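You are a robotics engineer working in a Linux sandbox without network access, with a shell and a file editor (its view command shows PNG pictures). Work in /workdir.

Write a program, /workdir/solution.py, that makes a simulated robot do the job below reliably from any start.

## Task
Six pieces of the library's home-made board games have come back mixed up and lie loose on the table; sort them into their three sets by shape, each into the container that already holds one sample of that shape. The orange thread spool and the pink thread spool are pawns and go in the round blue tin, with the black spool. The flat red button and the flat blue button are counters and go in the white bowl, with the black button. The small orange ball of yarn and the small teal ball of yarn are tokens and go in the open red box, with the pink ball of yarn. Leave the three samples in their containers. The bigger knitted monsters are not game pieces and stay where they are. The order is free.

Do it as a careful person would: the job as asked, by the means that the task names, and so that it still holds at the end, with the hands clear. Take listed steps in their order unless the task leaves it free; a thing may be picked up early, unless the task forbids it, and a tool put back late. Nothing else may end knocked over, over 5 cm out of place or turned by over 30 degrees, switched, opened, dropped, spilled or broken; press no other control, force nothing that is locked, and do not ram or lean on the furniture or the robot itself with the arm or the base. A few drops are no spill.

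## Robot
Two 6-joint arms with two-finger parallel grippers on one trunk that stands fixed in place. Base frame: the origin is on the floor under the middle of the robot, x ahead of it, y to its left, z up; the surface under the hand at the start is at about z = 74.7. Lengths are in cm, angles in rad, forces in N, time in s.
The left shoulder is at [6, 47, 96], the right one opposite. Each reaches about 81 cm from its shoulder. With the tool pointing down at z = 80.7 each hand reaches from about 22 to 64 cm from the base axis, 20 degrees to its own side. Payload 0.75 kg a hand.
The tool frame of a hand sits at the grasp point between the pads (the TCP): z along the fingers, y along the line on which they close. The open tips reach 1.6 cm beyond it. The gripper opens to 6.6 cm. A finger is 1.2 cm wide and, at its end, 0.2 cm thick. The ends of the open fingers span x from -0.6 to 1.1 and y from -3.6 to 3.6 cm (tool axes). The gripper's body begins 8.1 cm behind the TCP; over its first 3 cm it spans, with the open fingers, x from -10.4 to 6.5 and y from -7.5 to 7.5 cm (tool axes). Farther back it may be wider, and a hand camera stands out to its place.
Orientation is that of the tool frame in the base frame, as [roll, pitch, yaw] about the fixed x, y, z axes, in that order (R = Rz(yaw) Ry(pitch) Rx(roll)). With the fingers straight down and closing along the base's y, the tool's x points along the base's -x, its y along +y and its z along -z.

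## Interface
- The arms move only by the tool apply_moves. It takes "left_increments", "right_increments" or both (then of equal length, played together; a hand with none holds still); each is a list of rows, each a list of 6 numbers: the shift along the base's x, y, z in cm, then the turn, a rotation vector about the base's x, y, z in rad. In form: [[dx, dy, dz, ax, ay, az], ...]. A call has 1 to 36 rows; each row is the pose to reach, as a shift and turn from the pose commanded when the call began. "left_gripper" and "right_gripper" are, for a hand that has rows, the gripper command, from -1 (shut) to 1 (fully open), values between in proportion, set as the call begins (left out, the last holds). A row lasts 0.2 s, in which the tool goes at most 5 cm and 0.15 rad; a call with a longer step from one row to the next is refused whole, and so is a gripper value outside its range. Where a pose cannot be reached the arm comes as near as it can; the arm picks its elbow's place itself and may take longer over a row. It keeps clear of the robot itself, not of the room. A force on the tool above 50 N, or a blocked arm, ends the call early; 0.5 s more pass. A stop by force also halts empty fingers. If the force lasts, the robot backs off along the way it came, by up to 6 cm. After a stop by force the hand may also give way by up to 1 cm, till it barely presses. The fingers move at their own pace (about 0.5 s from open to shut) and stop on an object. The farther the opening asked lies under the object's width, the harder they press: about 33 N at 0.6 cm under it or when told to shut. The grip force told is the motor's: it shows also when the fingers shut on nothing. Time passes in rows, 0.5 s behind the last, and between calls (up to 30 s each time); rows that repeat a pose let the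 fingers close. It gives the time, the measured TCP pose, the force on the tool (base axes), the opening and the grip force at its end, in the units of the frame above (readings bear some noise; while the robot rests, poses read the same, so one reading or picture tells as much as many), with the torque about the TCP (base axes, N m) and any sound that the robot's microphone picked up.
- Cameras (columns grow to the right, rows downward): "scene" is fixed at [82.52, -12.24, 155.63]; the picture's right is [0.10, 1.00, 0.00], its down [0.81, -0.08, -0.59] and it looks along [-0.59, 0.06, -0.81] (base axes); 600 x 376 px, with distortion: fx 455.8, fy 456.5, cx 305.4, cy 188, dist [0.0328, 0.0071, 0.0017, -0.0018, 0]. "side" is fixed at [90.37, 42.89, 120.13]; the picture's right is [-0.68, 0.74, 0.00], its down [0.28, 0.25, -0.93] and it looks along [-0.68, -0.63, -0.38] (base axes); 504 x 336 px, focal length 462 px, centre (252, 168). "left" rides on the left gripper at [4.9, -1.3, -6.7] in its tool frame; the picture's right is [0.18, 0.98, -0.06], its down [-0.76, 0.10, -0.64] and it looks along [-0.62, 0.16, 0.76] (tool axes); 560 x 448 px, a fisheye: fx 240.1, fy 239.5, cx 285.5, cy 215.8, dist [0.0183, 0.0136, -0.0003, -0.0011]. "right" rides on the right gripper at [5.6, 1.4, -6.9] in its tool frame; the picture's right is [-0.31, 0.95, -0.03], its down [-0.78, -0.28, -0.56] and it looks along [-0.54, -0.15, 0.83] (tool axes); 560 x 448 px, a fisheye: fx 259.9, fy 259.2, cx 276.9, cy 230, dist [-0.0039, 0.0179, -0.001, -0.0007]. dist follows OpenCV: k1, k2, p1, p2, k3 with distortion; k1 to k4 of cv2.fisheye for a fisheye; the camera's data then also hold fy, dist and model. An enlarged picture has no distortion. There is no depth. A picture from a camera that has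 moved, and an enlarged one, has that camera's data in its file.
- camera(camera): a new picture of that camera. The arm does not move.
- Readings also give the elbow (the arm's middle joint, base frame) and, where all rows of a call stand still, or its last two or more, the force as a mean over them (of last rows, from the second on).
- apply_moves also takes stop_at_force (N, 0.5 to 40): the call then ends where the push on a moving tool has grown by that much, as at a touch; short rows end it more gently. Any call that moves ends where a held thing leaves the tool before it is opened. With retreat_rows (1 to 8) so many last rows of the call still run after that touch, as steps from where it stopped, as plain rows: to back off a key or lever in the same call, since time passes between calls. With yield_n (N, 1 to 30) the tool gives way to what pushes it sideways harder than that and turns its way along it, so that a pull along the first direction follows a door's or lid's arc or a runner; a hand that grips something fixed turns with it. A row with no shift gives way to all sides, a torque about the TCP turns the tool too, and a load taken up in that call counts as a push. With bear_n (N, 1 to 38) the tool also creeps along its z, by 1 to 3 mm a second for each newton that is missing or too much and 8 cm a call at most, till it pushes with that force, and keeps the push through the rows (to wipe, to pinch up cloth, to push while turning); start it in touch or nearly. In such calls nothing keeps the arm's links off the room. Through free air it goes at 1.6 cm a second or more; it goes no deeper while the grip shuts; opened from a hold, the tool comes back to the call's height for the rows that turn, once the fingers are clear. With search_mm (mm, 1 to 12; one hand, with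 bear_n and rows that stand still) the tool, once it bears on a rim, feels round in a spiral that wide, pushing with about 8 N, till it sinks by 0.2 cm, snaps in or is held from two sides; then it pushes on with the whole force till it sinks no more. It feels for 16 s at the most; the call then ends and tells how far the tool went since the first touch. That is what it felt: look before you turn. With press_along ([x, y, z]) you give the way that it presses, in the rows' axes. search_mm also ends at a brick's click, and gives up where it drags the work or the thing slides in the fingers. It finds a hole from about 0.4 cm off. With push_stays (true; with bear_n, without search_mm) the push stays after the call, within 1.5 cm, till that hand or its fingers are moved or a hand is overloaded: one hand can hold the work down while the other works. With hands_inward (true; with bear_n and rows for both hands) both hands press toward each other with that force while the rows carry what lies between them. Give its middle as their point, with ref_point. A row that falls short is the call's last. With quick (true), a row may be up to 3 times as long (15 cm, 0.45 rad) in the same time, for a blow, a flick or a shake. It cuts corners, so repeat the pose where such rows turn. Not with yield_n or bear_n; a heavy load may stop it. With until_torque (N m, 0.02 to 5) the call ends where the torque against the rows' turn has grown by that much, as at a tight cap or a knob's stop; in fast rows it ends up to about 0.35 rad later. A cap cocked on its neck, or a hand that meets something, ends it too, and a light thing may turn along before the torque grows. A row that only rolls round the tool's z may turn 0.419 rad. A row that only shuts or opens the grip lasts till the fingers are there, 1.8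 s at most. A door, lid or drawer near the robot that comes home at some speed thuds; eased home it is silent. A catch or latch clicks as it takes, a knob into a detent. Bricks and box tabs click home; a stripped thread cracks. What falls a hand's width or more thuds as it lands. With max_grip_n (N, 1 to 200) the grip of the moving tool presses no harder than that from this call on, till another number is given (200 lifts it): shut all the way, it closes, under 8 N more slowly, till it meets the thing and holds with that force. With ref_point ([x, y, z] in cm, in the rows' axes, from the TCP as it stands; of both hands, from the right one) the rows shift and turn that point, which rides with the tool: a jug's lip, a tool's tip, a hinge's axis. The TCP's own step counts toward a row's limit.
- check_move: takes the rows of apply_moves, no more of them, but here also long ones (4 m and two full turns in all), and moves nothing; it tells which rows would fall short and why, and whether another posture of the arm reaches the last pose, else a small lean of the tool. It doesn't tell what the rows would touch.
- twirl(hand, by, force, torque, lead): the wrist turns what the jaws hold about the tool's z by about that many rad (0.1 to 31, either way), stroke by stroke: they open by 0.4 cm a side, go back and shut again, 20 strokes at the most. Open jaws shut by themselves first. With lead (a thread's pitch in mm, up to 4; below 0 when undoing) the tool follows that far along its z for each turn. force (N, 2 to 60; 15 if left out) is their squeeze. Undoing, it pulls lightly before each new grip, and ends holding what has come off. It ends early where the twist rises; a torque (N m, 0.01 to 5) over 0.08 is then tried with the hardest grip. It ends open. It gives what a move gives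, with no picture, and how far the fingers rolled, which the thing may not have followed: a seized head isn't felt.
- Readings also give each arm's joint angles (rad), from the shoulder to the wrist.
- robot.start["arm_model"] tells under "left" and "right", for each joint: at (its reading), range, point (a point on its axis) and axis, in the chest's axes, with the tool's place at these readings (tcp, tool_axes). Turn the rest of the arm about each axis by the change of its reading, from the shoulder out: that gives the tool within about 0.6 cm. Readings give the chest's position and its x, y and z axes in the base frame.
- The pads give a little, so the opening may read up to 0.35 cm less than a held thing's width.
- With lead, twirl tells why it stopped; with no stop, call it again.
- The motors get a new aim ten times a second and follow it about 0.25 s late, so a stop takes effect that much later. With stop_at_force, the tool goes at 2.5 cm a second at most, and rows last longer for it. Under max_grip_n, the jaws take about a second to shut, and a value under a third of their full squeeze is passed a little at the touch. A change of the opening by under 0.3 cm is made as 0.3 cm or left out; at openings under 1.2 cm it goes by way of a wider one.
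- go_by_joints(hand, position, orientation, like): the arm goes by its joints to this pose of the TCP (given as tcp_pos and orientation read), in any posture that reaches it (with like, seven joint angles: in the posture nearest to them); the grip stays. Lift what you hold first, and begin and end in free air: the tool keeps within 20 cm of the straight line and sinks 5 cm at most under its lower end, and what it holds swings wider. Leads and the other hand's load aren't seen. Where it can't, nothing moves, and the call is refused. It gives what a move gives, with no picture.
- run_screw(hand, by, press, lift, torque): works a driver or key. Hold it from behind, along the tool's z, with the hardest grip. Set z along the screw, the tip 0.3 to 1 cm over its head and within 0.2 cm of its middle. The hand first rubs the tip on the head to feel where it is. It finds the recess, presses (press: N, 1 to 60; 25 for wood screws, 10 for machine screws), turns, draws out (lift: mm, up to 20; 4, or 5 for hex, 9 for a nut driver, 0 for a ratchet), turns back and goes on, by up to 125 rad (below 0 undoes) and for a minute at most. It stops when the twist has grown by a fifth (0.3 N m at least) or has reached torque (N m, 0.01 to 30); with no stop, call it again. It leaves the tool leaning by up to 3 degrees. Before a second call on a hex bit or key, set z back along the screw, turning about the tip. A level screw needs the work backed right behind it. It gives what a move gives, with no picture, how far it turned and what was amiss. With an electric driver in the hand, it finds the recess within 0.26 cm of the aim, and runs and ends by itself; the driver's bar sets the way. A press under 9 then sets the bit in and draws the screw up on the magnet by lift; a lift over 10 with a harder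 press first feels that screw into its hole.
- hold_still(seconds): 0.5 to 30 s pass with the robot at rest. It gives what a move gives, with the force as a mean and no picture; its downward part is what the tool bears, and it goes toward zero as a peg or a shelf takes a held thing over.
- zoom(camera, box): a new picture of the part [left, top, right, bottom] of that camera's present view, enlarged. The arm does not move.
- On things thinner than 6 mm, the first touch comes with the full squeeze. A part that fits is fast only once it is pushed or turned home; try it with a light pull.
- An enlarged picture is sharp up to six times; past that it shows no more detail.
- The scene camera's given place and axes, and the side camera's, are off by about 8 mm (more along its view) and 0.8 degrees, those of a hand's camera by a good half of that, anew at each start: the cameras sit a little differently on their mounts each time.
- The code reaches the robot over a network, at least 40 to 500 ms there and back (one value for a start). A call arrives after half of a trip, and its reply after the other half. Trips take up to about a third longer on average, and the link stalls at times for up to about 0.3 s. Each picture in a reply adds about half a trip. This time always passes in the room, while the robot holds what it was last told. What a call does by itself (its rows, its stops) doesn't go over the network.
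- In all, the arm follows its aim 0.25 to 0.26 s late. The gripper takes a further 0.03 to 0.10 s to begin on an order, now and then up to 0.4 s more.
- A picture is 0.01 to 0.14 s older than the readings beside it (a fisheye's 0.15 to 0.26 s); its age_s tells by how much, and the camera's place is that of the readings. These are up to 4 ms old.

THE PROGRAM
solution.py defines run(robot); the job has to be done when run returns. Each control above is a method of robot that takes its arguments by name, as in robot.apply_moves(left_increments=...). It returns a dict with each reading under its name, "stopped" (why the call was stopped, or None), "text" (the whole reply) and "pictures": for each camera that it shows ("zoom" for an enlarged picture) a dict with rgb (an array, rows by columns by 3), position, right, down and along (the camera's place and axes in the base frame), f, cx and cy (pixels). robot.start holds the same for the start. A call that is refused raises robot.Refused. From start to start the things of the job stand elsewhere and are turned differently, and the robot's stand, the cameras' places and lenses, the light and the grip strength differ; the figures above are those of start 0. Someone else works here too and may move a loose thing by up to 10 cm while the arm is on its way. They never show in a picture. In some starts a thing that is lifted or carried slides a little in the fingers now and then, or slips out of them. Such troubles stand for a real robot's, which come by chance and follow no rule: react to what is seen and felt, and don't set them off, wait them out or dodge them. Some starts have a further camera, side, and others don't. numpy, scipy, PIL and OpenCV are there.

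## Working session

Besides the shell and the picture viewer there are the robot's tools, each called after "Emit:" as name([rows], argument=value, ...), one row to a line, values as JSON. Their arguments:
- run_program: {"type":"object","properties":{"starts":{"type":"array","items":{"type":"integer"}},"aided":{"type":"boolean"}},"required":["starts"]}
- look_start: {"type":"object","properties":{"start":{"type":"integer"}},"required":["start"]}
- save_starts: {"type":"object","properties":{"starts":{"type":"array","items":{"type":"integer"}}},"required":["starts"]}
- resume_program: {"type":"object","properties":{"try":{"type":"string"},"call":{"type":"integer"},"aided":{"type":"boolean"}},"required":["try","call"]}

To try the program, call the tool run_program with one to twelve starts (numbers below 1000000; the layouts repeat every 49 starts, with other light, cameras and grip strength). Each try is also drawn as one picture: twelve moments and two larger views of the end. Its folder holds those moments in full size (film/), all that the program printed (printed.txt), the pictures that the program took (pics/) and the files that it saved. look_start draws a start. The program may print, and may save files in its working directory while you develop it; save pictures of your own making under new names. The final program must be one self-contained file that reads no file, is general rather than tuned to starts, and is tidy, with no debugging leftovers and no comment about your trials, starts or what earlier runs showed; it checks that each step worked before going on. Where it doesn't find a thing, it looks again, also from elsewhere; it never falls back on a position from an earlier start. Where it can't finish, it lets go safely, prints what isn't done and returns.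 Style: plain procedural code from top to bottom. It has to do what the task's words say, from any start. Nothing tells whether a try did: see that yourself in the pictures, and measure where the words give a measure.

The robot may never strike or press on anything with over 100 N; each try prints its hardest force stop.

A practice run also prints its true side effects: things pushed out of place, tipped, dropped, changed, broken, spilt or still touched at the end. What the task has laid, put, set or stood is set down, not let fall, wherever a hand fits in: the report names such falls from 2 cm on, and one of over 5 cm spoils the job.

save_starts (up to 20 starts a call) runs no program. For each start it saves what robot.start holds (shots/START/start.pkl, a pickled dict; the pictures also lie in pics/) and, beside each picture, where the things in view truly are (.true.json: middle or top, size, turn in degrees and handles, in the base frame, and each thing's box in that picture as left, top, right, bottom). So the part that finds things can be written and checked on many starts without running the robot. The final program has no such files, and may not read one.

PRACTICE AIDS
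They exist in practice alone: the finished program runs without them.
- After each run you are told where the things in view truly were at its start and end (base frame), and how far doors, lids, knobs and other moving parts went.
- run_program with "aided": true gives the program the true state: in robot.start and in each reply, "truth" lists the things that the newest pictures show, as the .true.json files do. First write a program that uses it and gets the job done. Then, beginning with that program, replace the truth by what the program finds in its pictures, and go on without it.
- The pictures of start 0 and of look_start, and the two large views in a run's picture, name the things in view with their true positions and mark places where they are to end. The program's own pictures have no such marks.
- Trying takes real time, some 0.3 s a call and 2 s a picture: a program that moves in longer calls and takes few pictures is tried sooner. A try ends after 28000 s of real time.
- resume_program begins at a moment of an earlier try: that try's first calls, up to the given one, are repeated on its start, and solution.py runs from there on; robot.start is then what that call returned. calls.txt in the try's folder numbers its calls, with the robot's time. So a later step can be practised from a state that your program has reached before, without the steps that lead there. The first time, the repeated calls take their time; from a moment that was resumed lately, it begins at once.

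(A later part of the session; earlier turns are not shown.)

```bash
cd /workdir && cat parts/d_arm.py parts/e_look.py
```

```text
# ---------------------------------------------------------------- arms

def make_arm(start, hand):
    """What is known of an arm. "error" holds its joints' offsets and a shift of its base."""
    model = start["arm_model"][hand]
    points = np.array(model["point"]) + start["chest position"]
    tcp = np.array(model["tcp"]) + start["chest position"]
    shoulder, elbow, wrist = points[[1, 3, 5]]
    pos, rot = read_pose(start, hand)
    view = make_view(start["pictures"][hand])
    mount = {"pos": (view["pos"] - pos) @ rot, "axes": view["axes"] @ rot}
    forward = (elbow - shoulder) @ unit((wrist - shoulder) * [1, 1, 0])
    upper_tilt = np.arctan2(forward, elbow[2] - shoulder[2])
    return {"hand": hand, "axes": np.array(model["axis"]), "points": points, "angles": np.array(model["at"]),
            "shoulder": shoulder, "upper": np.linalg.norm(elbow - shoulder), "fore": np.linalg.norm(wrist - elbow),
            "wrist": -TIP - UP * np.linalg.norm(tcp - wrist),
            "tilt limit": upper_tilt + model["range"][1][1] - model["at"][1],
            "given mount": mount, "mount": mount, "error": np.zeros(9), "load": None}


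def read_pose(reading, hand):
    rot = Rotation.from_euler("xyz", reading[hand + "_orientation"]).as_matrix()
    return np.array(reading[hand + "_tcp_pos"]) + rot @ TIP, rot


def jacobian(arm, reading):
    """How each entry of the arm's error shifts and turns the hand in the posture that was read."""
    tip = read_pose(reading, arm["hand"])[0]
    rot, shift, rows = np.eye(3), np.zeros(3), []
    for axis, point, angle in zip(arm["axes"], arm["points"], reading[arm["hand"] + "_joint angles"] - arm["angles"]):
        if axis.any():
            rows.append(np.append(np.cross(rot @ axis, tip - rot @ point - shift), rot @ axis))
            joint = turn(axis * angle)
            rot, shift = rot @ joint, shift + rot @ (point - joint @ point)
    return np.vstack([rows, np.eye(3, 6)])


def pose(world, arm):
    """Best estimate of where the hand truly is."""
    pos, rot = read_pose(world["reading"], arm["hand"])
    error = arm["error"] @ jacobian(arm, world["reading"])
    return pos + error[:3], turn(error[3:]) @ rot


def jaw_width(world, arm):
    return world["reading"][arm["hand"] + "_width"]


def bearing(arm, pos):
    return np.arctan2(pos[1] - arm["shoulder"][1], pos[0] - arm["shoulder"][0])


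def reach_margin(arm, pos, rot):
    """Roughly how many cm the arm has to spare at one or many poses; negative if out of reach.

    The wrist has to stay bent downward, since it flips over when it is stretched."""
    wrist = pos + rot @ arm["wrist"] - arm["shoulder"] - arm["error"][6:]
    out, length = np.hypot(wrist[..., 0], wrist[..., 1]), np.linalg.norm(wrist, axis=-1)
    cosine = (arm["upper"] ** 2 + length ** 2 - arm["fore"] ** 2) / (2 * arm["upper"] * length)
    tilt = np.arctan2(out, wrist[..., 2]) - np.arccos(np.clip(cosine, -1, 1))
    fore_out = (out - arm["upper"] * np.sin(tilt)) / arm["fore"]
    fore_up = (wrist[..., 2] - arm["upper"] * np.cos(tilt)) / arm["fore"]
    tool_out, tool_up = (rot[..., :2, 2] * wrist[..., :2]).sum(-1) / out, rot[..., 2, 2]
    bend = np.arccos(np.clip(tool_out * fore_out + tool_up * fore_up, -1, 1))
    downward = tool_out * fore_up - tool_up * fore_out
    return np.min([arm["upper"] + arm["fore"] - 1.3 - length, 15 * (arm["tilt limit"] - 0.03 - tilt),
                   15 * (2.1 - bend), 15 * (downward - 0.27), out - 16], 0)


def leaned_into_reach(arm, pos, rot, spare=0.0):
    """The pose, with the tips leaning away from the shoulder or toward it as far as the reach demands."""
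    angles = sorted(np.arange(-25, 45) * 0.02, key=abs)
    options = turn(np.outer(angles, heading(bearing(arm, pos) - np.pi / 2))) @ rot
    return pos, options[np.argmax(np.minimum(reach_margin(arm, pos, options), spare))]


def move(world, arm, path, width=None, step=3.0, rest=1, **options):
    """Lead the hand through the poses of path; width sets the jaws. False if it was stopped or lost its load."""
    hand = arm["hand"]
    read_pos, read_rot = read_pose(world["reading"], hand)
    true_pos, true_rot = pose(world, arm)
    rows = [(read_pos - read_rot @ TIP, read_rot)]
    for pos, rot in path:
        rot = read_rot @ true_rot.T @ rot
        last_tcp, last_rot = rows[-1]
        shift = pos + read_pos - true_pos - rot @ TIP - last_tcp
        rotvec = Rotation.from_matrix(rot @ last_rot.T).as_rotvec()
        count = int(max(np.linalg.norm(shift) / step, np.linalg.norm(rotvec) / 0.14)) + 1
        rows += [(last_tcp + shift * part, turn(rotvec * part) @ last_rot) for part in np.arange(1, count + 1) / count]
    rows += rows[-1:] * rest
    for first in range(0, len(rows) - 1, 36):
        tcp, rot = rows[first]
        order = {hand + "_increments": [np.append(p - tcp, Rotation.from_matrix(r @ rot.T).as_rotvec()).tolist()
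                                        for p, r in rows[first + 1:first + 37]]}
        if width is not None:
            order[hand + "_gripper"] = float(np.clip(2 * width / OPEN - 1, -1, 1))
        try:
            world["reading"] = world["robot"].apply_moves(**order, **options)
        except world["robot"].Refused:
            return False
        if world["reading"]["stopped"] or (arm["load"] is not None and not holding(world, arm)):
            return False
    return True


def shift_hand(world, arm, shift, **options):
    pos, rot = pose(world, arm)
    return move(world, arm, [(pos + shift, rot)], **options)


def set_jaws(world, arm, width):
    return move(world, arm, [], width=width, rest=4)


def grip(world, arm, shape):
    """Shut the jaws with a force that suits the shape. True if something is between them."""
    move(world, arm, [], width=0.0, rest=7, max_grip_n=GRIP_FORCE[shape])
    return holding(world, arm)


def holding(world, arm):
    return jaw_width(world, arm) > 0.2


def settle(world, arm, pos, rot, tolerance=0.2):
    """Go straight to a nearby pose and correct for the joints' lag. True if the hand got there."""
    for _ in range(3):
        if not move(world, arm, [(pos, rot)], step=1.5):
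            return False
        miss = pose(world, arm)[0] - pos
        if np.linalg.norm(miss * [1, 1, 0.6]) < tolerance:
            break
    return np.linalg.norm(miss) < 1.2


def touch_down(world, arm, depth):
    """Lower the hand till more than the joints' friction holds it up, and ease off. True if it touched."""
    start, rot = pose(world, arm)
    height, stalled, drag = start[2], 0, JOINT_DRAG
    while start[2] - height < depth and move(world, arm, [(np.append(start[:2], height - 0.3), rot)]):
        push = world["reading"][arm["hand"] + "_force"][2]
        before, height = height, pose(world, arm)[0][2]
        stalled = stalled + 1 if before - height < 0.12 else 0
        if stalled > 3 or push > drag + (2.5 if stalled else 8):
            return shift_hand(world, arm, UP * np.clip((push - 3) / ARM_STIFFNESS, 0.25 * stalled, 1.0), rest=0)
        if not stalled:
            drag = np.clip(push, drag, 2 * JOINT_DRAG)
    return False


# ---------------------------------------------------------------- clearance

def hand_points(arm, width):
    """Points on the underside of the hand: fingers, rail, housing and camera."""
    def plate(xs, ys, z):
        return [[x, y, z] for x in xs for y in ys]

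    x, y, z = arm["mount"]["pos"]
    return np.vstack([finger_points(width, -1), finger_points(width, 1),
                      plate((-2.4, 0, 2.0), np.linspace(-7.5, 7.5, 11), -8.8),
                      plate((-3.8, 3.0), np.linspace(-7.5, 7.5, 7), -11.2),
                      plate(np.linspace(-10.8, -4, 6), (-2.4, 0, 2.4), -11.0),
                      plate((x - 0.7, x + 0.7), (y - 0.9, y + 0.9), z + 0.3),
                      plate((2.5, x + 1.5), (y - 0.9, y + 0.9), z - 1.0)])


def piece_points(piece):
    """Points on the underside of a piece, from its middle."""
    shape = shape_of(piece["name"])
    ring = RADIUS[shape] * circle(12)
    if lying(piece):
        along, across = heading(piece["axis"]), heading(piece["axis"] + np.pi / 2)
        end = ring[:, :1] * across + ring[:, 1:2] * UP
        return np.vstack([end + side * along * HEIGHT[shape] / 2 for side in (-1, 1)])
    if shape == "ball":
        return np.vstack([ring, 0.7 * (ring - UP * HEIGHT[shape] / 2), -UP * HEIGHT[shape] / 2])
    return np.vstack([ring + side * UP * HEIGHT[shape] / 2 for side in (-1, 1)])


def outside(container, points):
    """How far points lie outside a container's rim, seen from above."""
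    local = (points - container["pos"]) @ turn(UP * container["yaw"])[:, :2]
    if container["kind"] != "box":
        return np.linalg.norm(local, axis=-1) - container["size"]
    beyond = np.abs(local) - container["size"]
    return np.linalg.norm(np.maximum(beyond, 0), axis=-1) + np.minimum(beyond.max(-1), 0)


def container_at(world, pos):
    return next((kind for kind, container in world["containers"].items() if outside(container, pos) < -0.5), None)


def obstacles(world, ignore=None):
    """The containers and, as upright cylinders, the pieces."""
    things = list(world["containers"].values())
    for name, piece in world["pieces"].items():
        shape = shape_of(name)
        radius, half = (2.5, RADIUS[shape]) if lying(piece) else (RADIUS[shape], HEIGHT[shape] / 2)
        if name != ignore:
            things.append({"kind": shape, "pos": piece["pos"], "size": radius, "height": half, "yaw": 0.0})
    return things


def top_of(thing):
    return thing["pos"][2] + thing["height"]


def clearance(things, points, within=None):
    """Least distance, up to ROOMY, from each set of points to the things; it holds for a descent, too.

    The points have to keep to the inside of the container named by within."""
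    gaps = np.full(len(points), ROOMY)
    for thing in things:
        low = points[:, points[..., 2].min(0) < top_of(thing) + ROOMY]
        away, above = outside(thing, low), low[..., 2] - top_of(thing)
        if thing["kind"] == within:
            away = -away - 0.2 - (0.22 * np.minimum(above, 0) ** 2 if within == "bowl" else 0)
        gap = np.hypot(np.maximum(away, 0), np.maximum(above, 0)) + np.minimum(np.maximum(away, above), 0)
        gaps = np.minimum(gaps, gap.min(-1, initial=ROOMY))
    return gaps


def safe_height(world, arm, pos, rot):
    """Height of the fingertips at which the hand and its load pass over everything near pos."""
    points = hand_points(arm, OPEN)
    if arm["load"] is not None:
        points = np.vstack([hand_points(arm, jaw_width(world, arm)), arm["load"]])
    points = points @ rot.T
    height = world["table"] + (7.0 if arm["load"] is None else 2.5) - points[:, 2].min()
    for thing in obstacles(world):
        height = np.max((top_of(thing) + 1.8 - points[:, 2])[outside(thing, points + pos) < 2.5], initial=height)
    return height


def route(world, start, end):
    """Points along a short way from start to end that passes round, not over, other containers."""
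    others = [container for container in world["containers"].values()
              if min(outside(container, start), outside(container, end)) > 0]
    across = unit(np.cross(end - start, UP))
    best, least = None, np.inf
    for part in (0.5, 0.25, 0.75):
        for offset in (0, 3, -3, 6, -6, 9, -9, 12, -12):
            via = start + (end - start) * part + across * offset
            way = np.vstack([np.linspace(a, b, int(flat_distance(a, b) / 2.5) + 2)[1:]
                             for a, b in ((start, via), (via, end))])
            cost = flat_distance(start, via) + flat_distance(via, end)
            cost += sum(3 * np.clip(2.5 - outside(container, way), 0, 3).sum() for container in others)
            if cost < least - 0.01:
                best, least = way, cost
    return best


def travel(world, arm, pos, yaw, lean, width=None):
    """Rise clear of things, cross over to pos and come down on it. True if nothing stopped the hand."""
    start, rot = pose(world, arm)
    ahead = bearing(arm, start)
    start_yaw = ahead + (np.arctan2(-rot[0, 1], rot[1, 1]) - ahead + np.pi) % (2 * np.pi) - np.pi
    start_lean = np.arcsin(rot[:, 2] @ heading(start_yaw))
    if arm["load"] is None:
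        way = np.linspace(start, pos, int(max(flat_distance(start, pos) / 3.3, abs(yaw - start_yaw) / 0.25)) + 2)
    else:
        way = np.vstack([start, route(world, start, pos)])
        way[1:-1, 2] = 0
    rots = [rot] + [orientation(*angles) for angles in np.linspace([start_yaw, start_lean], [yaw, lean], len(way))[1:]]
    heights = [safe_height(world, arm, point, rot) + 1.5 for point, rot in zip(way, rots)]
    heights = np.maximum(ndimage.maximum_filter1d(heights, 3), way[:, 2])
    heights[-2:] = np.maximum(heights[-2:], pos[2] + 2)
    way[:, 2] = heights
    path = [leaned_into_reach(arm, point, rot, 1.0) for point, rot in zip(way, rots)]
    if heights[0] > start[2] + 3 and not move(world, arm, path[:1], step=2.0, rest=0):
        return False
    return (move(world, arm, path, width, step=4.0 if arm["load"] is None else 3.0, rest=0)
            and move(world, arm, [leaned_into_reach(arm, pos, rots[-1], 0.6)], step=2.0, rest=2))


def park(world, arm):
    """Put the hand high up in front of its own shoulder."""
    pos = np.append(arm["shoulder"][:2] + [27, 0], world["table"] + 27)
    if np.linalg.norm(pose(world, arm)[0] - pos) > 8:
        travel(world, arm, pos, 0.0, 0.0)


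def make_room(world, arm):
    for other in world["arms"]:
        if other is not arm:
            park(world, other)


# ---------------------------------------------------------------- looking

def placed(view, error, mount=None):
    """The view with its camera's pose corrected for the error of its arm, or of its fixed stand."""
    pos, rot = view["read pose"]
    error = error @ view["jacobian"]
    pos, rot = pos + error[:3], turn(error[3:]) @ rot
    if mount is None:
        return {**view, "pos": pos, "axes": rot.T}
    return {**view, "pos": pos + rot @ mount["pos"], "axes": mount["axes"] @ rot.T}


def corrected(world, view):
    """The view under the present calibration."""
    arm = view["arm"]
    if arm is None:
        return placed(view, world["fixed"][view["camera"]])
    return {**placed(view, arm["error"], arm["mount"]), "clear": past_the_hand(view, arm["mount"], arm["load"])}


def take_view(world, camera, picture=None):
    view = make_view(picture or world["robot"].camera(camera=camera)["pictures"][camera])
    arm = next((arm for arm in world["arms"] if arm["hand"] == camera), None)
    view.update({"camera": camera, "arm": arm, "read pose": (view["pos"], view["axes"].T), "jacobian": np.eye(6)})
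    if arm:
        rot = view["axes"].T @ arm["given mount"]["axes"]
        view.update({"read pose": (view["pos"] - rot @ arm["given mount"]["pos"], rot),
                     "jacobian": jacobian(arm, world["reading"]), "width": jaw_width(world, arm)})
    return corrected(world, view)


def view_from_above(world, arm, target, distance, swing=0.0):
    """Move the hand so that its camera has a free view of target, and take a picture."""
    yaw, lean = bearing(arm, target) + swing, 0.1
    target = np.append(target[:2], world["table"])
    target = target - heading(bearing(arm, target)) * max(flat_distance(target, arm["shoulder"]) - 62, 0)
    pos = target - orientation(yaw, lean) @ (arm["mount"]["pos"] + distance * unit(np.array([-0.2, 0, 1])))
    make_room(world, arm)
    travel(world, arm, pos, yaw, lean, OPEN)
    return take_view(world, arm["hand"])


def agreed_sightings(sightings, spread):
    """For each name, the group of (view, sighting) pairs that agree best on its place."""
    groups = {}
    for name in {seen["name"] for _, seen in sightings}:
        same = [pair for pair in sightings if pair[1]["name"] == name]
        options = [[pair for pair in same if flat_distance(pair[1]["pos"], seen["pos"]) < spread
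                    and lying(pair[1]) == lying(seen)] for _, seen in same]
        support = [sum((seen["score"] - 0.5) ** 2 / (1 + 9 * lying(seen)) for _, seen in group) for group in options]
        groups[name] = options[np.argmax(support)]
    return groups


def calibrate(world, views, centre, spread):
    """Fit the arms' and cameras' errors and the table's height so that all views agree on the pieces."""
    sightings = [(view, seen) for view in views for seen in find_pieces(view, world["table"], centre, 42, {})
                 if not lying(seen) and seen["score"] > 0.65]
    groups = sorted(agreed_sightings(sightings, spread).items())
    marks = np.array([np.median([seen["mark"] for _, seen in group], 0) - UP * world["table"] for _, group in groups])
    observed = []
    for view in views:
        pairs = [(index, project(view, seen["mark"])) for index, (_, group) in enumerate(groups)
                 for other, seen in group if other is view]
        if pairs:
            observed.append((view, [index for index, _ in pairs], np.array([pixel for _, pixel in pairs])))
    if not observed:
        return
    doubt = {"table": [2.0],
             "marks": np.ravel([[10, 10, 0.05 * HEIGHT[shape_of(name)]] for name, _ in groups])}
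    for camera in world["fixed"]:
        doubt[camera] = [0.9] * 3 + [0.012] * 3
    for arm in world["arms"]:
        doubt[arm["hand"]] = [0.014] * 3 + [0.06] * 3 + [1.0] * 3 + [0.008] * 3
    ends = np.cumsum([len(sigmas) for sigmas in doubt.values()])
    scale = np.concatenate(list(doubt.values()))

    def unpack(x):
        return dict(zip(doubt, np.split(x * scale, ends)))

    def mount_of(arm, values):
        rot = turn(values[arm["hand"]][9:])
        return {"pos": rot @ arm["fitted mount"]["pos"], "axes": arm["fitted mount"]["axes"] @ rot.T}

    def residuals(x):
        values = unpack(x)
        points = marks + values["marks"].reshape(-1, 3) + UP * (TABLE_GUESS + values["table"])
        misses = []
        for view, indices, pixels in observed:
            mount = view["arm"] and mount_of(view["arm"], values)
            misses.append((project(placed(view, values[view["camera"]][:9], mount), points[indices]) - pixels).ravel())
        misses = np.concatenate(misses) / 0.7
        return np.append(misses / (1 + (misses / 2) ** 2) ** 0.3, x)

    values = unpack(least_squares(residuals, np.zeros(len(scale)), max_nfev=60).x)
    world["table"] = TABLE_GUESS + values["table"][0]
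    for camera in world["fixed"]:
        world["fixed"][camera] = values[camera]
    for arm in world["arms"]:
        arm.update(error=values[arm["hand"]][:9], mount=mount_of(arm, values))


def locate_container(world, kind, views, centre, half):
    """Find a container within half of centre and note it, with what lies in it. True if it was seen."""
    old = world["containers"].get(kind)
    rough = find_container(views, kind, world["table"], centre, half, 0.4, old and [old["size"]])
    sizes = [old["size"]] if old else rough["size"] + np.linspace(-0.3, 0.3, 7)
    yaws = rough["yaw"] + np.linspace(-0.08, 0.08, 9) if kind == "box" else None
    new = find_container(views, kind, world["table"], rough["pos"], 0.75, 0.15, sizes, yaws)
    if new["score"] < (0.27 if old and flat_distance(new["pos"], old["pos"]) < 1.5 else 0.42):
        return False
    if old:
        for piece in world["pieces"].values():
            if container_at(world, piece["pos"]) == kind:
                piece["pos"] = piece["pos"] + new["pos"] - old["pos"]
    else:
        name = SAMPLE[kind]
        middle = new["pos"] + UP * (FLOOR[kind] + HEIGHT[shape_of(name)] / 2)
        world["pieces"][name] = {"name": name, "pos": middle, "axis": None}
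    world["containers"][kind] = new
    return True


def survey(world):
    """Find the work in the first pictures, then look it over with the hands and calibrate on it."""
    views = [take_view(world, camera, picture) for camera, picture in world["robot"].start["pictures"].items()]
    ahead = np.mean([arm["shoulder"] for arm in world["arms"]], 0) + [45, 0, 0]
    places = [max((find_container([view], kind, world["table"], ahead, 100, 0.6) for view in views),
                  key=lambda fit: fit["score"])["pos"] for kind in ("box", "tin")]
    centre = world["centre"] = np.mean(places, 0)
    sightings = [(view, seen) for view in views for seen in find_pieces(view, world["table"], centre, 32, {})
                 if not lying(seen) and seen["name"] in PIECES]
    places += [group[0][1]["pos"] for _, group in sorted(agreed_sightings(sightings, 6).items())]
    limit = max(68, flat_distance(places, nearest_arm(world, centre)["shoulder"]).min() + 1)
    world["arms"] = [arm for arm in world["arms"] if flat_distance(places, arm["shoulder"]).min() < limit]
    views = []
    for arm in world["arms"]:
        near = [place for place in places if flat_distance(place, arm["shoulder"]) < limit]
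        near.sort(key=lambda place: flat_distance(place, arm["shoulder"]))
        stations = [0.75 * near[round(index)] + 0.25 * np.mean(near, 0) for index in np.linspace(0, len(near) - 1, 6)]
        own = [view_from_above(world, arm, station, distance, swing) for station, distance, swing
               in zip(stations, (33, 24, 33, 26, 34, 26), (0.0, 0.5, -0.5, 0.0, 0.4, -0.3))]
        arm["mount"] = arm["fitted mount"] = fit_mount(own, arm["given mount"])
        views += own
        park(world, arm)
    views += [take_view(world, camera) for camera in world["fixed"]]
    for spread in (7.0, 1.5):
        calibrate(world, [corrected(world, view) for view in views], centre, spread)
    views = [corrected(world, view) for view in views]
    for kind in CONTAINERS:
        locate_container(world, kind, views, centre, 35)
    sightings = [(view, seen) for view in views for seen in find_pieces(view, world["table"], centre, 42, {})]
    for name, group in agreed_sightings(sightings, 1.5).items():
        best = max((seen for _, seen in group), key=lambda seen: seen["score"])
        if name in PIECES and (beyond_doubt(best) or (shape_of(name) == "button" and len(group) > 1)):
            world["pieces"][name] = {**best, "pos": np.median([seen["pos"] for _, seen in group], 0)}
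    world["decoys"] = [seen for _, seen in sightings
                       if not any(alike(seen, piece, 5.0) for piece in world["pieces"].values())
                       and sum(alike(seen, other, 2.0) for _, other in sightings) > 1
                       and container_at(world, seen["pos"]) is None]
    world["on table"] = [centre] + [piece["pos"] for piece in world["pieces"].values()]


def resting_place(world, view, pos, floor):
    """A sighting made for a floor of that height, moved along its ray onto the floor that is under it."""
    ray = (pos - view["pos"]) / (pos[2] - view["pos"][2])
    inside = [pos + ray * (FLOOR[kind] - floor) for kind in world["containers"]
              if container_at(world, pos + ray * (FLOOR[kind] - floor)) == kind]
    return inside[0] if inside else pos - ray * floor


def has_moved(world, view, seen, wanted):
    """Whether a sighting away from a piece's known place is that piece, and not something like it."""
    name, pos = seen["name"], seen["pos"]
    others = [piece for piece in world["pieces"].values() if piece["name"] != name]
    decoy = any(alike(seen, other, 3.0) for other in world["decoys"])
    if name not in PIECES or any(alike(seen, other, 2.0) for other in others) or (decoy and name in world["pieces"]):
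        return False
    around = project(view, pos + np.array([2.2 * circle(12), 1.5 * circle(12) + 3 * UP * lying(seen)]))
    cut_off = sample(view["clear"], around).min() < 0.5
    far = flat_distance(pos, world["pieces"].get(name, seen)["pos"]) > 12
    suspect = decoy or far or container_at(world, pos) not in (None, HOME[shape_of(name)])
    if name == wanted:
        return beyond_doubt(seen) if cut_off or suspect else seen["score"] > 0.75
    return name in unsorted(world) and not (lying(seen) or suspect) and seen["score"] > (0.9 if cut_off else 0.85)


def note_pieces(world, view, centre, wanted=None):
    """Update the pieces' places from a hand's view near centre. True if it shows the wanted one."""
    floor = FLOOR.get(container_at(world, centre), 0.0)
    pieces, shown = world["pieces"], set()
    for container in world["containers"].values():
        allow_for_light(view, container)
    for seen in find_pieces(view, world["table"] + floor, centre, 15, pieces):
        name, seen["pos"] = seen["name"], resting_place(world, view, seen["pos"], floor)
        if name in shown or name == world["held"] or unit(view["pos"] - seen["pos"])[2] < 0.6:
            continue
        if is_where_expected(seen, pieces) or has_moved(world, view, seen, wanted):
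            shown.add(name)
            if seen["score"] > 0.7 or flat_distance(seen["pos"], pieces[name]["pos"]) > 0.8:
                pieces[name] = seen
    return wanted in shown


def nearest_arm(world, pos):
    return min(world["arms"], key=lambda arm: flat_distance(pos, arm["shoulder"]))


def search_stations(world, last):
    """Places to look at for a lost thing: where it was last, round there, then all over the work."""
    centre = world["centre"]
    near_side = [centre - 30 * heading(bearing(arm, centre)) for arm in world["arms"]]
    stations = [last, last, *(last + 11 * circle(4)), *near_side, *(centre + 24 * circle(8))]
    return [(nearest_arm(world, station), station, (0.0, 0.9, -0.5)[index % 3])
            for index, station in enumerate(stations)
            if 24 < flat_distance(station, nearest_arm(world, station)["shoulder"]) < 78]


def search_piece(world, name, last):
    """Look for a piece from several places. True if it was found."""
    for arm, station, swing in search_stations(world, last):
        if note_pieces(world, view_from_above(world, arm, station, 25, swing), station, name):
            return True
    return False


def search_container(world, kind):
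    """Look for a container from several places. True if it was found."""
    last = world["containers"][kind]["pos"] if kind in world["containers"] else world["centre"]
    return any(locate_container(world, kind, [view_from_above(world, arm, station, 33, swing)], station, 20)
               for arm, station, swing in search_stations(world, last))
```

```bash
cd /workdir && cat parts/f_plan.py parts/g_act.py; cat dev/suffix.py; ls runs; ls runs/*018* | head -30
```

```text
# ---------------------------------------------------------------- planning

def best_pose(arm, gaps, positions, rots, yaws, enough, failed=()):
    """Index and worth of the candidate pose with the best clearance, reach and ease, away from failed yaws."""
    reach = np.minimum(reach_margin(arm, positions, rots), reach_margin(arm, positions + 4 * UP, rots))
    swing = np.abs(yaws - bearing(arm, positions.T))
    worth = np.minimum(gaps, enough) + 0.05 * gaps - 0.1 * swing - 0.15 * np.clip(2 - reach, 0, 2)
    worth -= sum(0.25 * np.exp(5 * (np.cos(yaws - yaw) - 1)) for yaw in failed)
    worth[(reach < 0) | (swing > MAX_SWING)] = -np.inf
    index = np.argmax(worth)
    return index, worth[index]


def plan_grasp(world, arm, piece, lean):
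    """Best grasp of a piece with the given lean; "span" is the piece's width between the jaws."""
    shape = shape_of(piece["name"])
    ways = [(2 * RADIUS[shape], bearing(arm, piece["pos"]) + np.linspace(-MAX_SWING, MAX_SWING, 37))]
    if lying(piece):
        lengthwise = piece["axis"] + np.pi * np.arange(-2, 2)
        ways = [(2 * RADIUS[shape], lengthwise), (HEIGHT[shape], lengthwise + np.pi / 2)]
    raised = piece["pos"][2] - world["table"] - 1.0 if standing(piece) else 0.0
    things, within = obstacles(world, piece["name"]), container_at(world, piece["pos"])
    failed, plans = world["failed yaws"][piece["name"]], []
    for span, yaws in ways:
        rots = np.array([orientation(yaw, lean) for yaw in yaws])
        positions = piece["pos"] + UP * raised + rots[:, :, 2] * GRIP_DEPTH[shape]
        for width in np.minimum(span + np.array([2.4, 1.6, 1.0]), OPEN):
            points = np.vstack([hand_points(arm, width)] + [finger_points(span, side) for side in (-1, 1)])
            gaps = clearance(things, positions[:, None] + points @ rots.transpose(0, 2, 1), within)
            index, worth = best_pose(arm, gaps, positions, rots, yaws, 0.4 + (width - span) / 2, failed)
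            plans.append({"pos": positions[index], "rot": rots[index], "yaw": yaws[index], "lean": lean, "span": span,
                          "width": width, "gap": gaps[index], "worth": worth - LEAN_COST[shape] * lean})
    return max(plans, key=lambda plan: plan["worth"])


def plan_release(world, arm, piece, grasp, goal):
    """Best pose in which to let a grasped piece go; goal is a container's kind or a point on the table."""
    shape = shape_of(piece["name"])
    kind = goal if isinstance(goal, str) else None
    centre = world["containers"][kind]["pos"] if kind else goal
    middle = (piece["pos"] - grasp["pos"]) @ grasp["rot"]
    load = middle + piece_points(piece) @ grasp["rot"]
    width = grasp["span"] + (0.7 if kind == "box" else 1.0 if kind else 2.0)
    floor = world["table"] + FLOOR.get(kind, 0.0)
    things = [thing for thing in obstacles(world, piece["name"]) if outside(thing, centre) < 2 * thing["height"] + 8]
    spots = np.zeros((1, 3))
    if kind == "bowl":
        floor += HEIGHT["button"] * sum(container_at(world, other["pos"]) == kind for other in world["pieces"].values())
        things = [thing for thing in things if thing["kind"] != "button"]
    elif kind:
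        spots = np.array([[side * out, across, 0] for side in (1, -1) for out in np.arange(3.0, 5.1, 0.25)
                          for across in (0, -1, 1)])
    turns = (world["containers"][kind]["yaw"] if kind else 0) + np.arange(-24, 19) * np.pi / 12
    turns = turns[np.abs(turns - bearing(arm, centre)) < MAX_SWING]
    plans = []
    for lean in LEANS:
        if abs(lean - grasp["lean"]) > (LEAN_CHANGE[shape] if kind or shape == "ball" else 0):
            continue
        yaws = np.repeat(turns, len(spots))
        rots = np.repeat([orientation(yaw, lean) for yaw in turns], len(spots), 0)
        positions = centre + np.vstack([spots @ turn(UP * yaw).T for yaw in turns]) - rots @ middle
        lowest = (rots[0] @ middle)[2] - HEIGHT[shape] / 2 if shape == "ball" else (load @ rots[0].T)[:, 2].min()
        hand, body = hand_points(arm, width) @ rots.transpose(0, 2, 1), load @ rots.transpose(0, 2, 1)
        for drop in (0.3, 0.7, 1.1, 1.5) if kind == "box" or lying(piece) else (0.3,):
            positions[:, 2] = floor + drop - lowest
            gaps = np.minimum(clearance(things, positions[:, None] + hand, kind),
                              clearance(things, positions[:, None] + body, kind) + (0.9 if shape == "ball" else 0.2))
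            index, worth = best_pose(arm, gaps, positions, rots, yaws, 1.3)
            plans.append({"pos": positions[index].copy(), "rot": rots[index], "yaw": yaws[index], "lean": lean,
                          "width": width, "gap": gaps[index], "middle": middle, "load": load, "drop": drop,
                          "worth": worth - 0.15 * lean - 0.1 * drop ** 2})
    return max(plans, key=lambda plan: plan["worth"])


def plan_transfer(world, arm, piece, goal):
    """Best grasp and release for one arm to bring a piece to goal, or None if it is out of reach."""
    shape = shape_of(piece["name"])
    grasps = [plan_grasp(world, arm, piece, lean) for lean in LEANS if lean <= GRASP_LEAN[shape]]
    grasps = sorted((grasp for grasp in grasps if grasp["worth"] > -np.inf and grasp["gap"] > -0.7),
                    key=lambda grasp: -grasp["worth"])
    plans = []
    for grasp in grasps[:1] if shape == "ball" else grasps:
        release = plan_release(world, arm, piece, grasp, goal)
        worth = min(grasp["worth"], release["worth"]) + 0.2 * (grasp["worth"] + release["worth"])
        if worth > -np.inf:
            plans.append({"arm": arm, "name": piece["name"], "goal": goal, "grasp": grasp, "release": release,
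                          "worth": worth, "gap": min(grasp["gap"], release["gap"])})
    return max(plans, key=lambda plan: plan["worth"], default=None)


def free_spot(world, name, arms):
    """A free place on the table, among the work, that the given arms reach well."""
    spots = grid(np.append(world["centre"][:2], world["table"]), 35, 1.0).reshape(-1, 3)
    area = cv2.convexHull(np.float32([place[:2] for place in world["on table"]]))
    depth = np.array([cv2.pointPolygonTest(area, (x, y), True) for x, y, _ in spots])
    room = np.min([outside(thing, spots) - 0.35 * (top_of(thing) - world["table"])
                   for thing in obstacles(world, name)], 0)
    far = np.max([flat_distance(spots, arm["shoulder"]) for arm in arms], 0)
    worth = np.minimum(room, 4.5) - 0.4 * np.maximum(far - 56, 0) + 0.3 * np.minimum(depth, 4) - 100 * (depth < -0.5)
    return spots[np.argmax(worth)]


def plan_piece(world, name):
    """The next transfer of a piece: straight home, or else to where the other arm can take it."""
    piece, home = world["pieces"][name], HOME[shape_of(name)]
    plans = [plan_transfer(world, arm, piece, home) for arm in world["arms"]]
    direct = max(filter(None, plans), key=lambda plan: plan["worth"], default=None)
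    if direct and (direct["release"]["gap"] > 0.4 or name in world["relayed"]):
        return direct
    spot = free_spot(world, name, world["arms"])
    plans = [plan_transfer(world, arm, piece, spot) for arm in world["arms"]]
    return max(filter(None, plans), key=lambda plan: plan["worth"], default=direct)


# ---------------------------------------------------------------- picking and placing

def close_on(world, arm, shape, span):
    """Grip a piece, easing the fingertips off the table if they drag on it. True if the jaws' width fits."""
    for _ in range(4):
        grip(world, arm, shape)
        if jaw_width(world, arm) < 1.2 * span:
            return jaw_width(world, arm) > (0.28 if shape == "ball" else 0.6) * span
        shift_hand(world, arm, 0.25 * UP, rest=0)
    return False


def pick(world, plan):
    """Take a piece under visual control; returns the plan as carried out, or None if it isn't held."""
    arm, name = plan["arm"], plan["name"]
    shape = shape_of(name)
    make_room(world, arm)
    grasp, expected = plan["grasp"], world["pieces"][name]
    offset = grasp["pos"] - expected["pos"]
    hover = grasp["pos"] + 6.5 * UP
    hover[2] = max(hover[2], safe_height(world, arm, hover, grasp["rot"]))
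    if not travel(world, arm, hover, grasp["yaw"], grasp["lean"], grasp["width"]):
        return None
    for above in (3.0, 1.2, None) if shape == "button" else (3.0, None):
        if not note_pieces(world, take_view(world, arm["hand"]), expected["pos"], name):
            if not search_piece(world, name, expected["pos"]):
                del world["pieces"][name]
            return None
        piece = world["pieces"][name]
        if flat_distance(piece["pos"], expected["pos"]) > 1.5 or lying(piece) != lying(expected):
            return None
        target = piece["pos"] + offset
        if above and not settle(world, arm, target + above * UP, grasp["rot"], 0.4):
            return None
    if not settle(world, arm, target + (0.6 * UP if shape == "button" else 0), grasp["rot"]):
        return None
    if shape == "button":
        touch_down(world, arm, 1.8)
    if not close_on(world, arm, shape, grasp["span"]):
        set_jaws(world, arm, grasp["width"])
        return None
    world["held"], arm["load"] = name, plan["release"]["load"]
    return {**plan, "piece": world["pieces"].pop(name), "grasp": {**grasp, "pos": target}}


def bring_over(world, plan):
    """Carry the held piece over its goal and check the goal's place; returns the release, or None."""
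    arm, goal = plan["arm"], plan["goal"]
    release = plan_release(world, arm, plan["piece"], plan["grasp"], goal)
    for attempt in range(5):
        if release["worth"] == -np.inf:
            return None
        height = safe_height(world, arm, release["pos"], release["rot"]) + 2 * attempt
        hover = np.append(release["pos"][:2], height + RIM_VIEW.get(container_at(world, release["pos"]), 0.0))
        if not travel(world, arm, hover, release["yaw"], release["lean"]):
            return None
        view = take_view(world, arm["hand"])
        if not isinstance(goal, str):
            note_pieces(world, view, goal)
            if plan_release(world, arm, plan["piece"], plan["grasp"], goal)["gap"] > release["gap"] - 0.5:
                return release
            goal = free_spot(world, plan["name"], world["arms"])
        else:
            old = world["containers"][goal]
            seen = locate_container(world, goal, [view], old["pos"], 12)
            if not seen:
                locate_container(world, goal, [take_view(world, camera) for camera in world["fixed"]], old["pos"], 14)
            new = world["containers"][goal]
            twist = abs((new["yaw"] - old["yaw"] + np.pi / 4) % (np.pi / 2) - np.pi / 4)
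            if (seen or attempt > 1) and flat_distance(new["pos"], old["pos"]) < 1.2 and twist < 0.07:
                return {**release, "pos": release["pos"] + new["pos"] - old["pos"]}
        release = plan_release(world, arm, plan["piece"], plan["grasp"], goal)
    return None


def set_down(world, plan, release):
    """Lower the held piece, let it go and withdraw. True if it was still held when the jaws opened."""
    arm, pos, rot = plan["arm"], release["pos"], release["rot"]
    kind = container_at(world, pos)
    to_touch = kind in ("tin", None) and release["drop"] < 0.5 and shape_of(plan["name"]) != "ball"
    clear = safe_height(world, arm, pos, rot) - pos[2]
    for above, tolerance in ((clear - 1.0, 0.35), (0.5 * clear, 0.3), (0.6 if to_touch else 0.0, 0.25)):
        if not settle(world, arm, *leaned_into_reach(arm, pos + above * UP, rot), tolerance):
            break
    if not holding(world, arm) or pose(world, arm)[0][2] > pos[2] + 1.8:
        return False
    if to_touch:
        touch_down(world, arm, 1.7)
    set_jaws(world, arm, max(release["width"], jaw_width(world, arm) + 0.7))
    arm["load"] = None
    for above in (3.0, clear + 1.5):
        move(world, arm, [leaned_into_reach(arm, pos + above * UP, rot)], step=1.5, rest=2)
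    return True


def deliver(world, plan):
    """Set the held piece down at its goal, or else on the table; returns its place, or None if that isn't known."""
    arm, name = plan["arm"], plan["name"]
    for goal in (plan["goal"], plan["goal"], free_spot(world, name, [arm]), plan["piece"]["pos"]):
        release = bring_over(world, {**plan, "goal": goal})
        if release and set_down(world, plan, release):
            return release["pos"] + release["rot"] @ release["middle"] - UP * release["drop"]
        if not grip(world, arm, shape_of(name)):
            print(f"The {name} slipped from the fingers.")
            return None
    print(f"The {name} can't be brought to a chosen place; it is set down where the hand is.")
    touch_down(world, arm, pose(world, arm)[0][2] - world["table"])
    set_jaws(world, arm, plan["grasp"]["width"])
    return None


def transfer(world, plan):
    """Pick a piece, bring it to its goal and see where it has ended up."""
    arm, name = plan["arm"], plan["name"]
    picked = pick(world, plan)
    if picked is None:
        world["failed yaws"][name].append(plan["grasp"]["yaw"])
        return
    place = deliver(world, picked)
    world["held"] = arm["load"] = None
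    if place is None:
        search_piece(world, name, pose(world, arm)[0])
        return
    world["pieces"][name] = {**picked["piece"], "pos": place}
    if container_at(world, place) is None:
        world["relayed"].add(name)
    set_jaws(world, arm, OPEN)
    if not note_pieces(world, take_view(world, arm["hand"]), place, name) and not search_piece(world, name, place):
        print(f"The {name} was set down, but no picture confirms where it lies.")


def unsorted(world):
    return [name for name in PIECES if name not in world["pieces"]
            or container_at(world, world["pieces"][name]["pos"]) != HOME[shape_of(name)]]


def sort_pieces(world):
    """Transfer pieces, the freest first, till all are home or their attempts are used up."""
    attempts = dict.fromkeys(PIECES, 0)
    while True:
        plans = []
        for name in sorted(unsorted(world), key=lambda name: attempts[name] // 3):
            located = name in world["pieces"] and HOME[shape_of(name)] in world["containers"]
            if located and attempts[name] < MAX_ATTEMPTS:
                plans += filter(None, [plan_piece(world, name)])
                if plans and plans[-1]["grasp"]["gap"] > 1.0 and isinstance(plans[-1]["goal"], str):
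                    plans = plans[-1:]
                    break
        if not plans:
            return
        plan = max(plans, key=lambda plan: min(plan["grasp"]["gap"], 1.0))
        attempts[plan["name"]] += 1
        transfer(world, plan)


def run(robot):
    start = robot.start
    world = {"robot": robot, "reading": start, "table": TABLE_GUESS,
             "arms": [make_arm(start, hand) for hand in ("right", "left")],
             "fixed": {camera: np.zeros(6) for camera in ("scene", "side") if camera in start["pictures"]},
             "containers": {}, "pieces": {}, "held": None, "relayed": set(),
             "failed yaws": {name: [] for name in PIECES}}
    survey(world)
    for _ in range(ROUNDS):
        for kind in CONTAINERS:
            if kind not in world["containers"]:
                search_container(world, kind)
        for name in PIECES:
            if name not in world["pieces"]:
                search_piece(world, name, world["centre"])
        sort_pieces(world)
    for arm in world["arms"]:
        park(world, arm)
    left = unsorted(world)
    print("Not sorted: " + ", ".join(left) + "." if left else "All six pieces are sorted.")


# ======== development harness
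import pickle as _pk, traceback as _tb, time as _tm
np.set_printoptions(precision=2, suppress=True, linewidth=200)
_N = [0]
_TRICK = ''
_W = []; _SLIPPED = set()
def _slip(robot, k):
    if not _W or not _W[0]['held'] or _W[0]['held'] in _SLIPPED or _W[0]['held'].split()[1] not in _TRICK: return None
    w = _W[0]; key = [x for x in k if x.endswith('increments')][0]; hand = key.split('_')[0]; rows = np.array(k[key])
    rng = np.random.default_rng(int(w['reading'][hand + '_tcp_pos'][0] * 1000))
    if len(rows) < 5 or not rows.any(): return None
    _SLIPPED.add(w['held']); i = int(rng.integers(0, max(1, int(len(rows) * 0.55))))
    robot.apply_moves(**{key: rows[:i + 1].tolist()})
    on = np.append(rows[i + 1, :3] - rows[i, :3], [0, 0, 0])
    if 'spool' in w['held']:
        t = np.append([0, 0, 0], read_pose(w['reading'], hand)[1][:, 1] * 0.14)
        robot.apply_moves(**{key: [(t * j).tolist() for j in (1, 2, 3, 4)]})
    robot.apply_moves(**{key: [(on * j).tolist() for j in (0.3, 0.6, 1)], hand + '_gripper': 0.2})
    r = robot.apply_moves(**{key: [(-t * j).tolist() for j in (1, 2, 3, 4, 4, 4)] if 'spool' in w['held'] else [[0] * 6] * 6, hand + '_gripper': -1})
    print('  FORCED SLIP', w['held'], 'row', i, 'of', len(rows), r[hand + '_tcp_pos'])
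    return {**r, 'stopped': 'slip'}
class _Rec:
    def __init__(s, robot): s.r = robot; s.start = robot.start; s.Refused = robot.Refused; s.log = [('start', {}, robot.start)]
    def __getattr__(s, n):
        def f(**k):
            r = _slip(s.r, k) if n == 'apply_moves' and _TRICK else None
            r = r or getattr(s.r, n)(**k); s.log.append((n, k, {**r, 'pictures': {c: {**p, 'rgb': None} for c, p in r.get('pictures', {}).items()}})); _N[0] = len(s.log) - 1
            extra = [l for l in r['text'].split('\n') if n == 'apply_moves' and not l.startswith(('t:', 'left_', 'right_', 'chest', 'left joints', 'right joints', 'stops so far'))]
            if extra: print('  #%d !!' % _N[0], ' / '.join(extra)[:260])
            return r
        return f
def _wrap(name, before=None, after=None):
    g = globals(); f = g[name]
    def w(*a, **k):
        if before: print('#%d' % _N[0], name, before(*a, **k))
        r = f(*a, **k)
        if after: print('  #%d' % _N[0], name, after(r, *a, **k))
        return r
    g[name] = w
def _pl(p): return '%s yaw %.2f lean %.2f w %.1f gap %.2f' % (p['pos'], p['yaw'], p['lean'], p['width'], p['gap']) + (' drop %.1f' % p['drop'] if 'drop' in p else '')
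def _pc(w, n): p = w['pieces'][n]; return '%s%s%s %.2f' % (n, p['pos'], '' if p['axis'] is None else ' LYING %.2f' % p['axis'], p.get('score', 0))
_wrap('survey', before=lambda w: _W.append(w), after=lambda r, w: 'table %.2f\n' % w['table'] + '\n'.join('   %s q %s t %s mount %s' % (a['hand'], np.degrees(a['error'][:6]), a['error'][6:], a['mount']['pos'] - a['given mount']['pos']) for a in w['arms']) + '\n   ' + '; '.join(_pc(w, n) for n in w['pieces'] if n in PIECES))
_wrap('locate_container', after=lambda r, w, k, *a: '%s %s' % (k, r) + (' {pos} size {size:.2f} yaw {yaw:.2f} score {score:.2f}'.format(**w['containers'][k]) if r else ''))
_wrap('transfer', before=lambda w, p: 't=%.0f %s %s -> %s\n   grasp %s\n   release %s' % (w['reading']['t'], p['arm']['hand'], _pc(w, p['name']), p['goal'], _pl(p['grasp']), _pl(p['release'])))
_wrap('note_pieces', after=lambda r, w, v, c, n=None: _pc(w, n) if r else r)
_wrap('has_moved', after=lambda r, w, v, s, n: '%s %s %s %.2f %s' % (r, s['name'], s['pos'], s['score'], s['axis']))
_wrap('pick', after=lambda r, w, p: '%s width %.2f at %s' % (r is not None, jaw_width(w, p['arm']), pose(w, p['arm'])[0]))
_wrap('touch_down', after=lambda r, w, a, d: '%s h %.2f F %s' % (r, pose(w, a)[0][2] - w['table'], w['reading'][a['hand'] + '_force']))
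_wrap('set_down', after=lambda r, w, p, rel: '%s %s' % (r, _pl(rel)))
_wrap('search_piece', before=lambda w, n, l: '%s %s' % (n, l), after=lambda r, *a: r)
_wrap('search_container', before=lambda w, k: k, after=lambda r, *a: r)
_settle = settle
def settle(w, a, pos, rot, *t):
    n = _N[0]; r = _settle(w, a, pos, rot, *t); p, R = pose(w, a)
    if not r or _N[0] - n > 2: print('  #%d settle' % _N[0], r, _N[0] - n, 'miss', p - pos, np.degrees(Rotation.from_matrix(R @ rot.T).as_rotvec()))
    return r
_SNAP = []
_take = take_view
def take_view(w, camera, picture=None):
    v = _take(w, camera, picture); a = v['arm']
    _SNAP.append({'call': _N[0], 'camera': camera, 'pos': v['pos'], 'axes': v['axes'], 'width': v.get('width'), 'mount': a and a['mount'], 'load': a and a['load'], 'table': w['table'], 'held': w['held'],
                  'containers': {k: dict(c) for k, c in w['containers'].items()}, 'pieces': {k: dict(c) for k, c in w['pieces'].items()}, 'hand': a and pose(w, a)})
    return v
_survey = survey
def survey(w):
    _survey(w)
    if 'forget' in _TRICK:
        for name in PIECES:
            if name in w['pieces']:
                p = w['pieces'].pop(name)
                if 'button' not in name: w['decoys'].append(p)
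    if 'topple' in _TRICK:
        for name in PIECES[:2]:
            p = dict(w['pieces'][name]); a = nearest_arm(w, p['pos'])
            g = plan_grasp(w, a, p, 0.48)
            if pick(w, {'arm': a, 'name': name, 'grasp': g, 'release': {'load': None}}):
                shift_hand(w, a, 2.5 * UP)
                settle(w, a, g['pos'] + 0.5 * UP, orientation(g['yaw'], -0.36))
                set_jaws(w, a, 5.0); shift_hand(w, a, 7 * UP); print('TOPPLED', name)
            w['held'] = None; w['pieces'][name] = p
    if 'resurvey' in _TRICK:
        for a in w['arms']: park(w, a)
        w['pieces'].clear(); w['containers'].clear(); _survey(w)
if 'ends' in _TRICK:
    _bp = best_pose; _pg = plan_grasp
    def plan_grasp(w, a, p, lean):
        global best_pose
        def best_pose(arm, gaps, pos, rots, yaws, enough, failed=()):
            i, v = _bp(arm, gaps, pos, rots, yaws, enough)
            return i, v - 1.5 * (lying(p) and abs(np.sin(yaws[0] - p['axis'])) < 0.5)
        r = _pg(w, a, p, lean); best_pose = _bp
        return r
_run = run
def run(robot):
    rec = _Rec(robot); t0 = _tm.process_time()
    try: _run(rec)
    except Exception: print(_tb.format_exc())
    print('cpu %.0f' % (_tm.process_time() - t0)); print(' ' * 2500)
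    _pk.dump(_SNAP, open('snap.pkl', 'wb'))
    if getattr(robot, 'replay', None) is not True: _pk.dump([(n, k, {**r, 'pictures': {c: {**p, 'rgb': None} for c, p in r.get('pictures', {}).items()}}) for n, k, r in rec.log], open('log.pkl', 'wb'))
002_start0
003_start0
004_start2
004_start4
004_start5
005_start0
006_start0
007_start0
007_start1
007_start2
008_start3
008_start4
008_start5
008_start6
008_start7
008_start8
009_start10
009_start11
009_start12
009_start13
009_start14
009_start15
009_start16
009_start17
009_start18
009_start19
009_start9
010_start49
010_start50
010_start62
010_start65
011_start51
011_start52
011_start53
011_start65
012_start104
012_start108
012_start111
012_start112
012_start114
012_start115
012_start117
012_start99
013_start115
013_start20
013_start21
013_start22
013_start23
013_start24
014_start25
014_start26
014_start27
014_start28
014_start29
014_start30
014_start31
014_start32
015_start252802
015_start400827
015_start411111
015_start47535
015_start576634
015_start748579
015_start84240
015_start852016
016_start164717
016_start182733
016_start396871
016_start597913
016_start612326
016_start754128
016_start874038
016_start922506
017_start396871
017_start47535
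017_start852016
017_start922506
018_start1003
018_start301
018_start599
018_start756
runs/018_start1003:
calls.txt
film
film.png
log.pkl
pics
printed.txt
snap.pkl
solution.py

runs/018_start301:
calls.txt
film
film.png
log.pkl
pics
printed.txt
snap.pkl
solution.py

runs/018_start599:
calls.txt
film
film.png
log.pkl
pics
printed.txt
snap.pkl
solution.py
```

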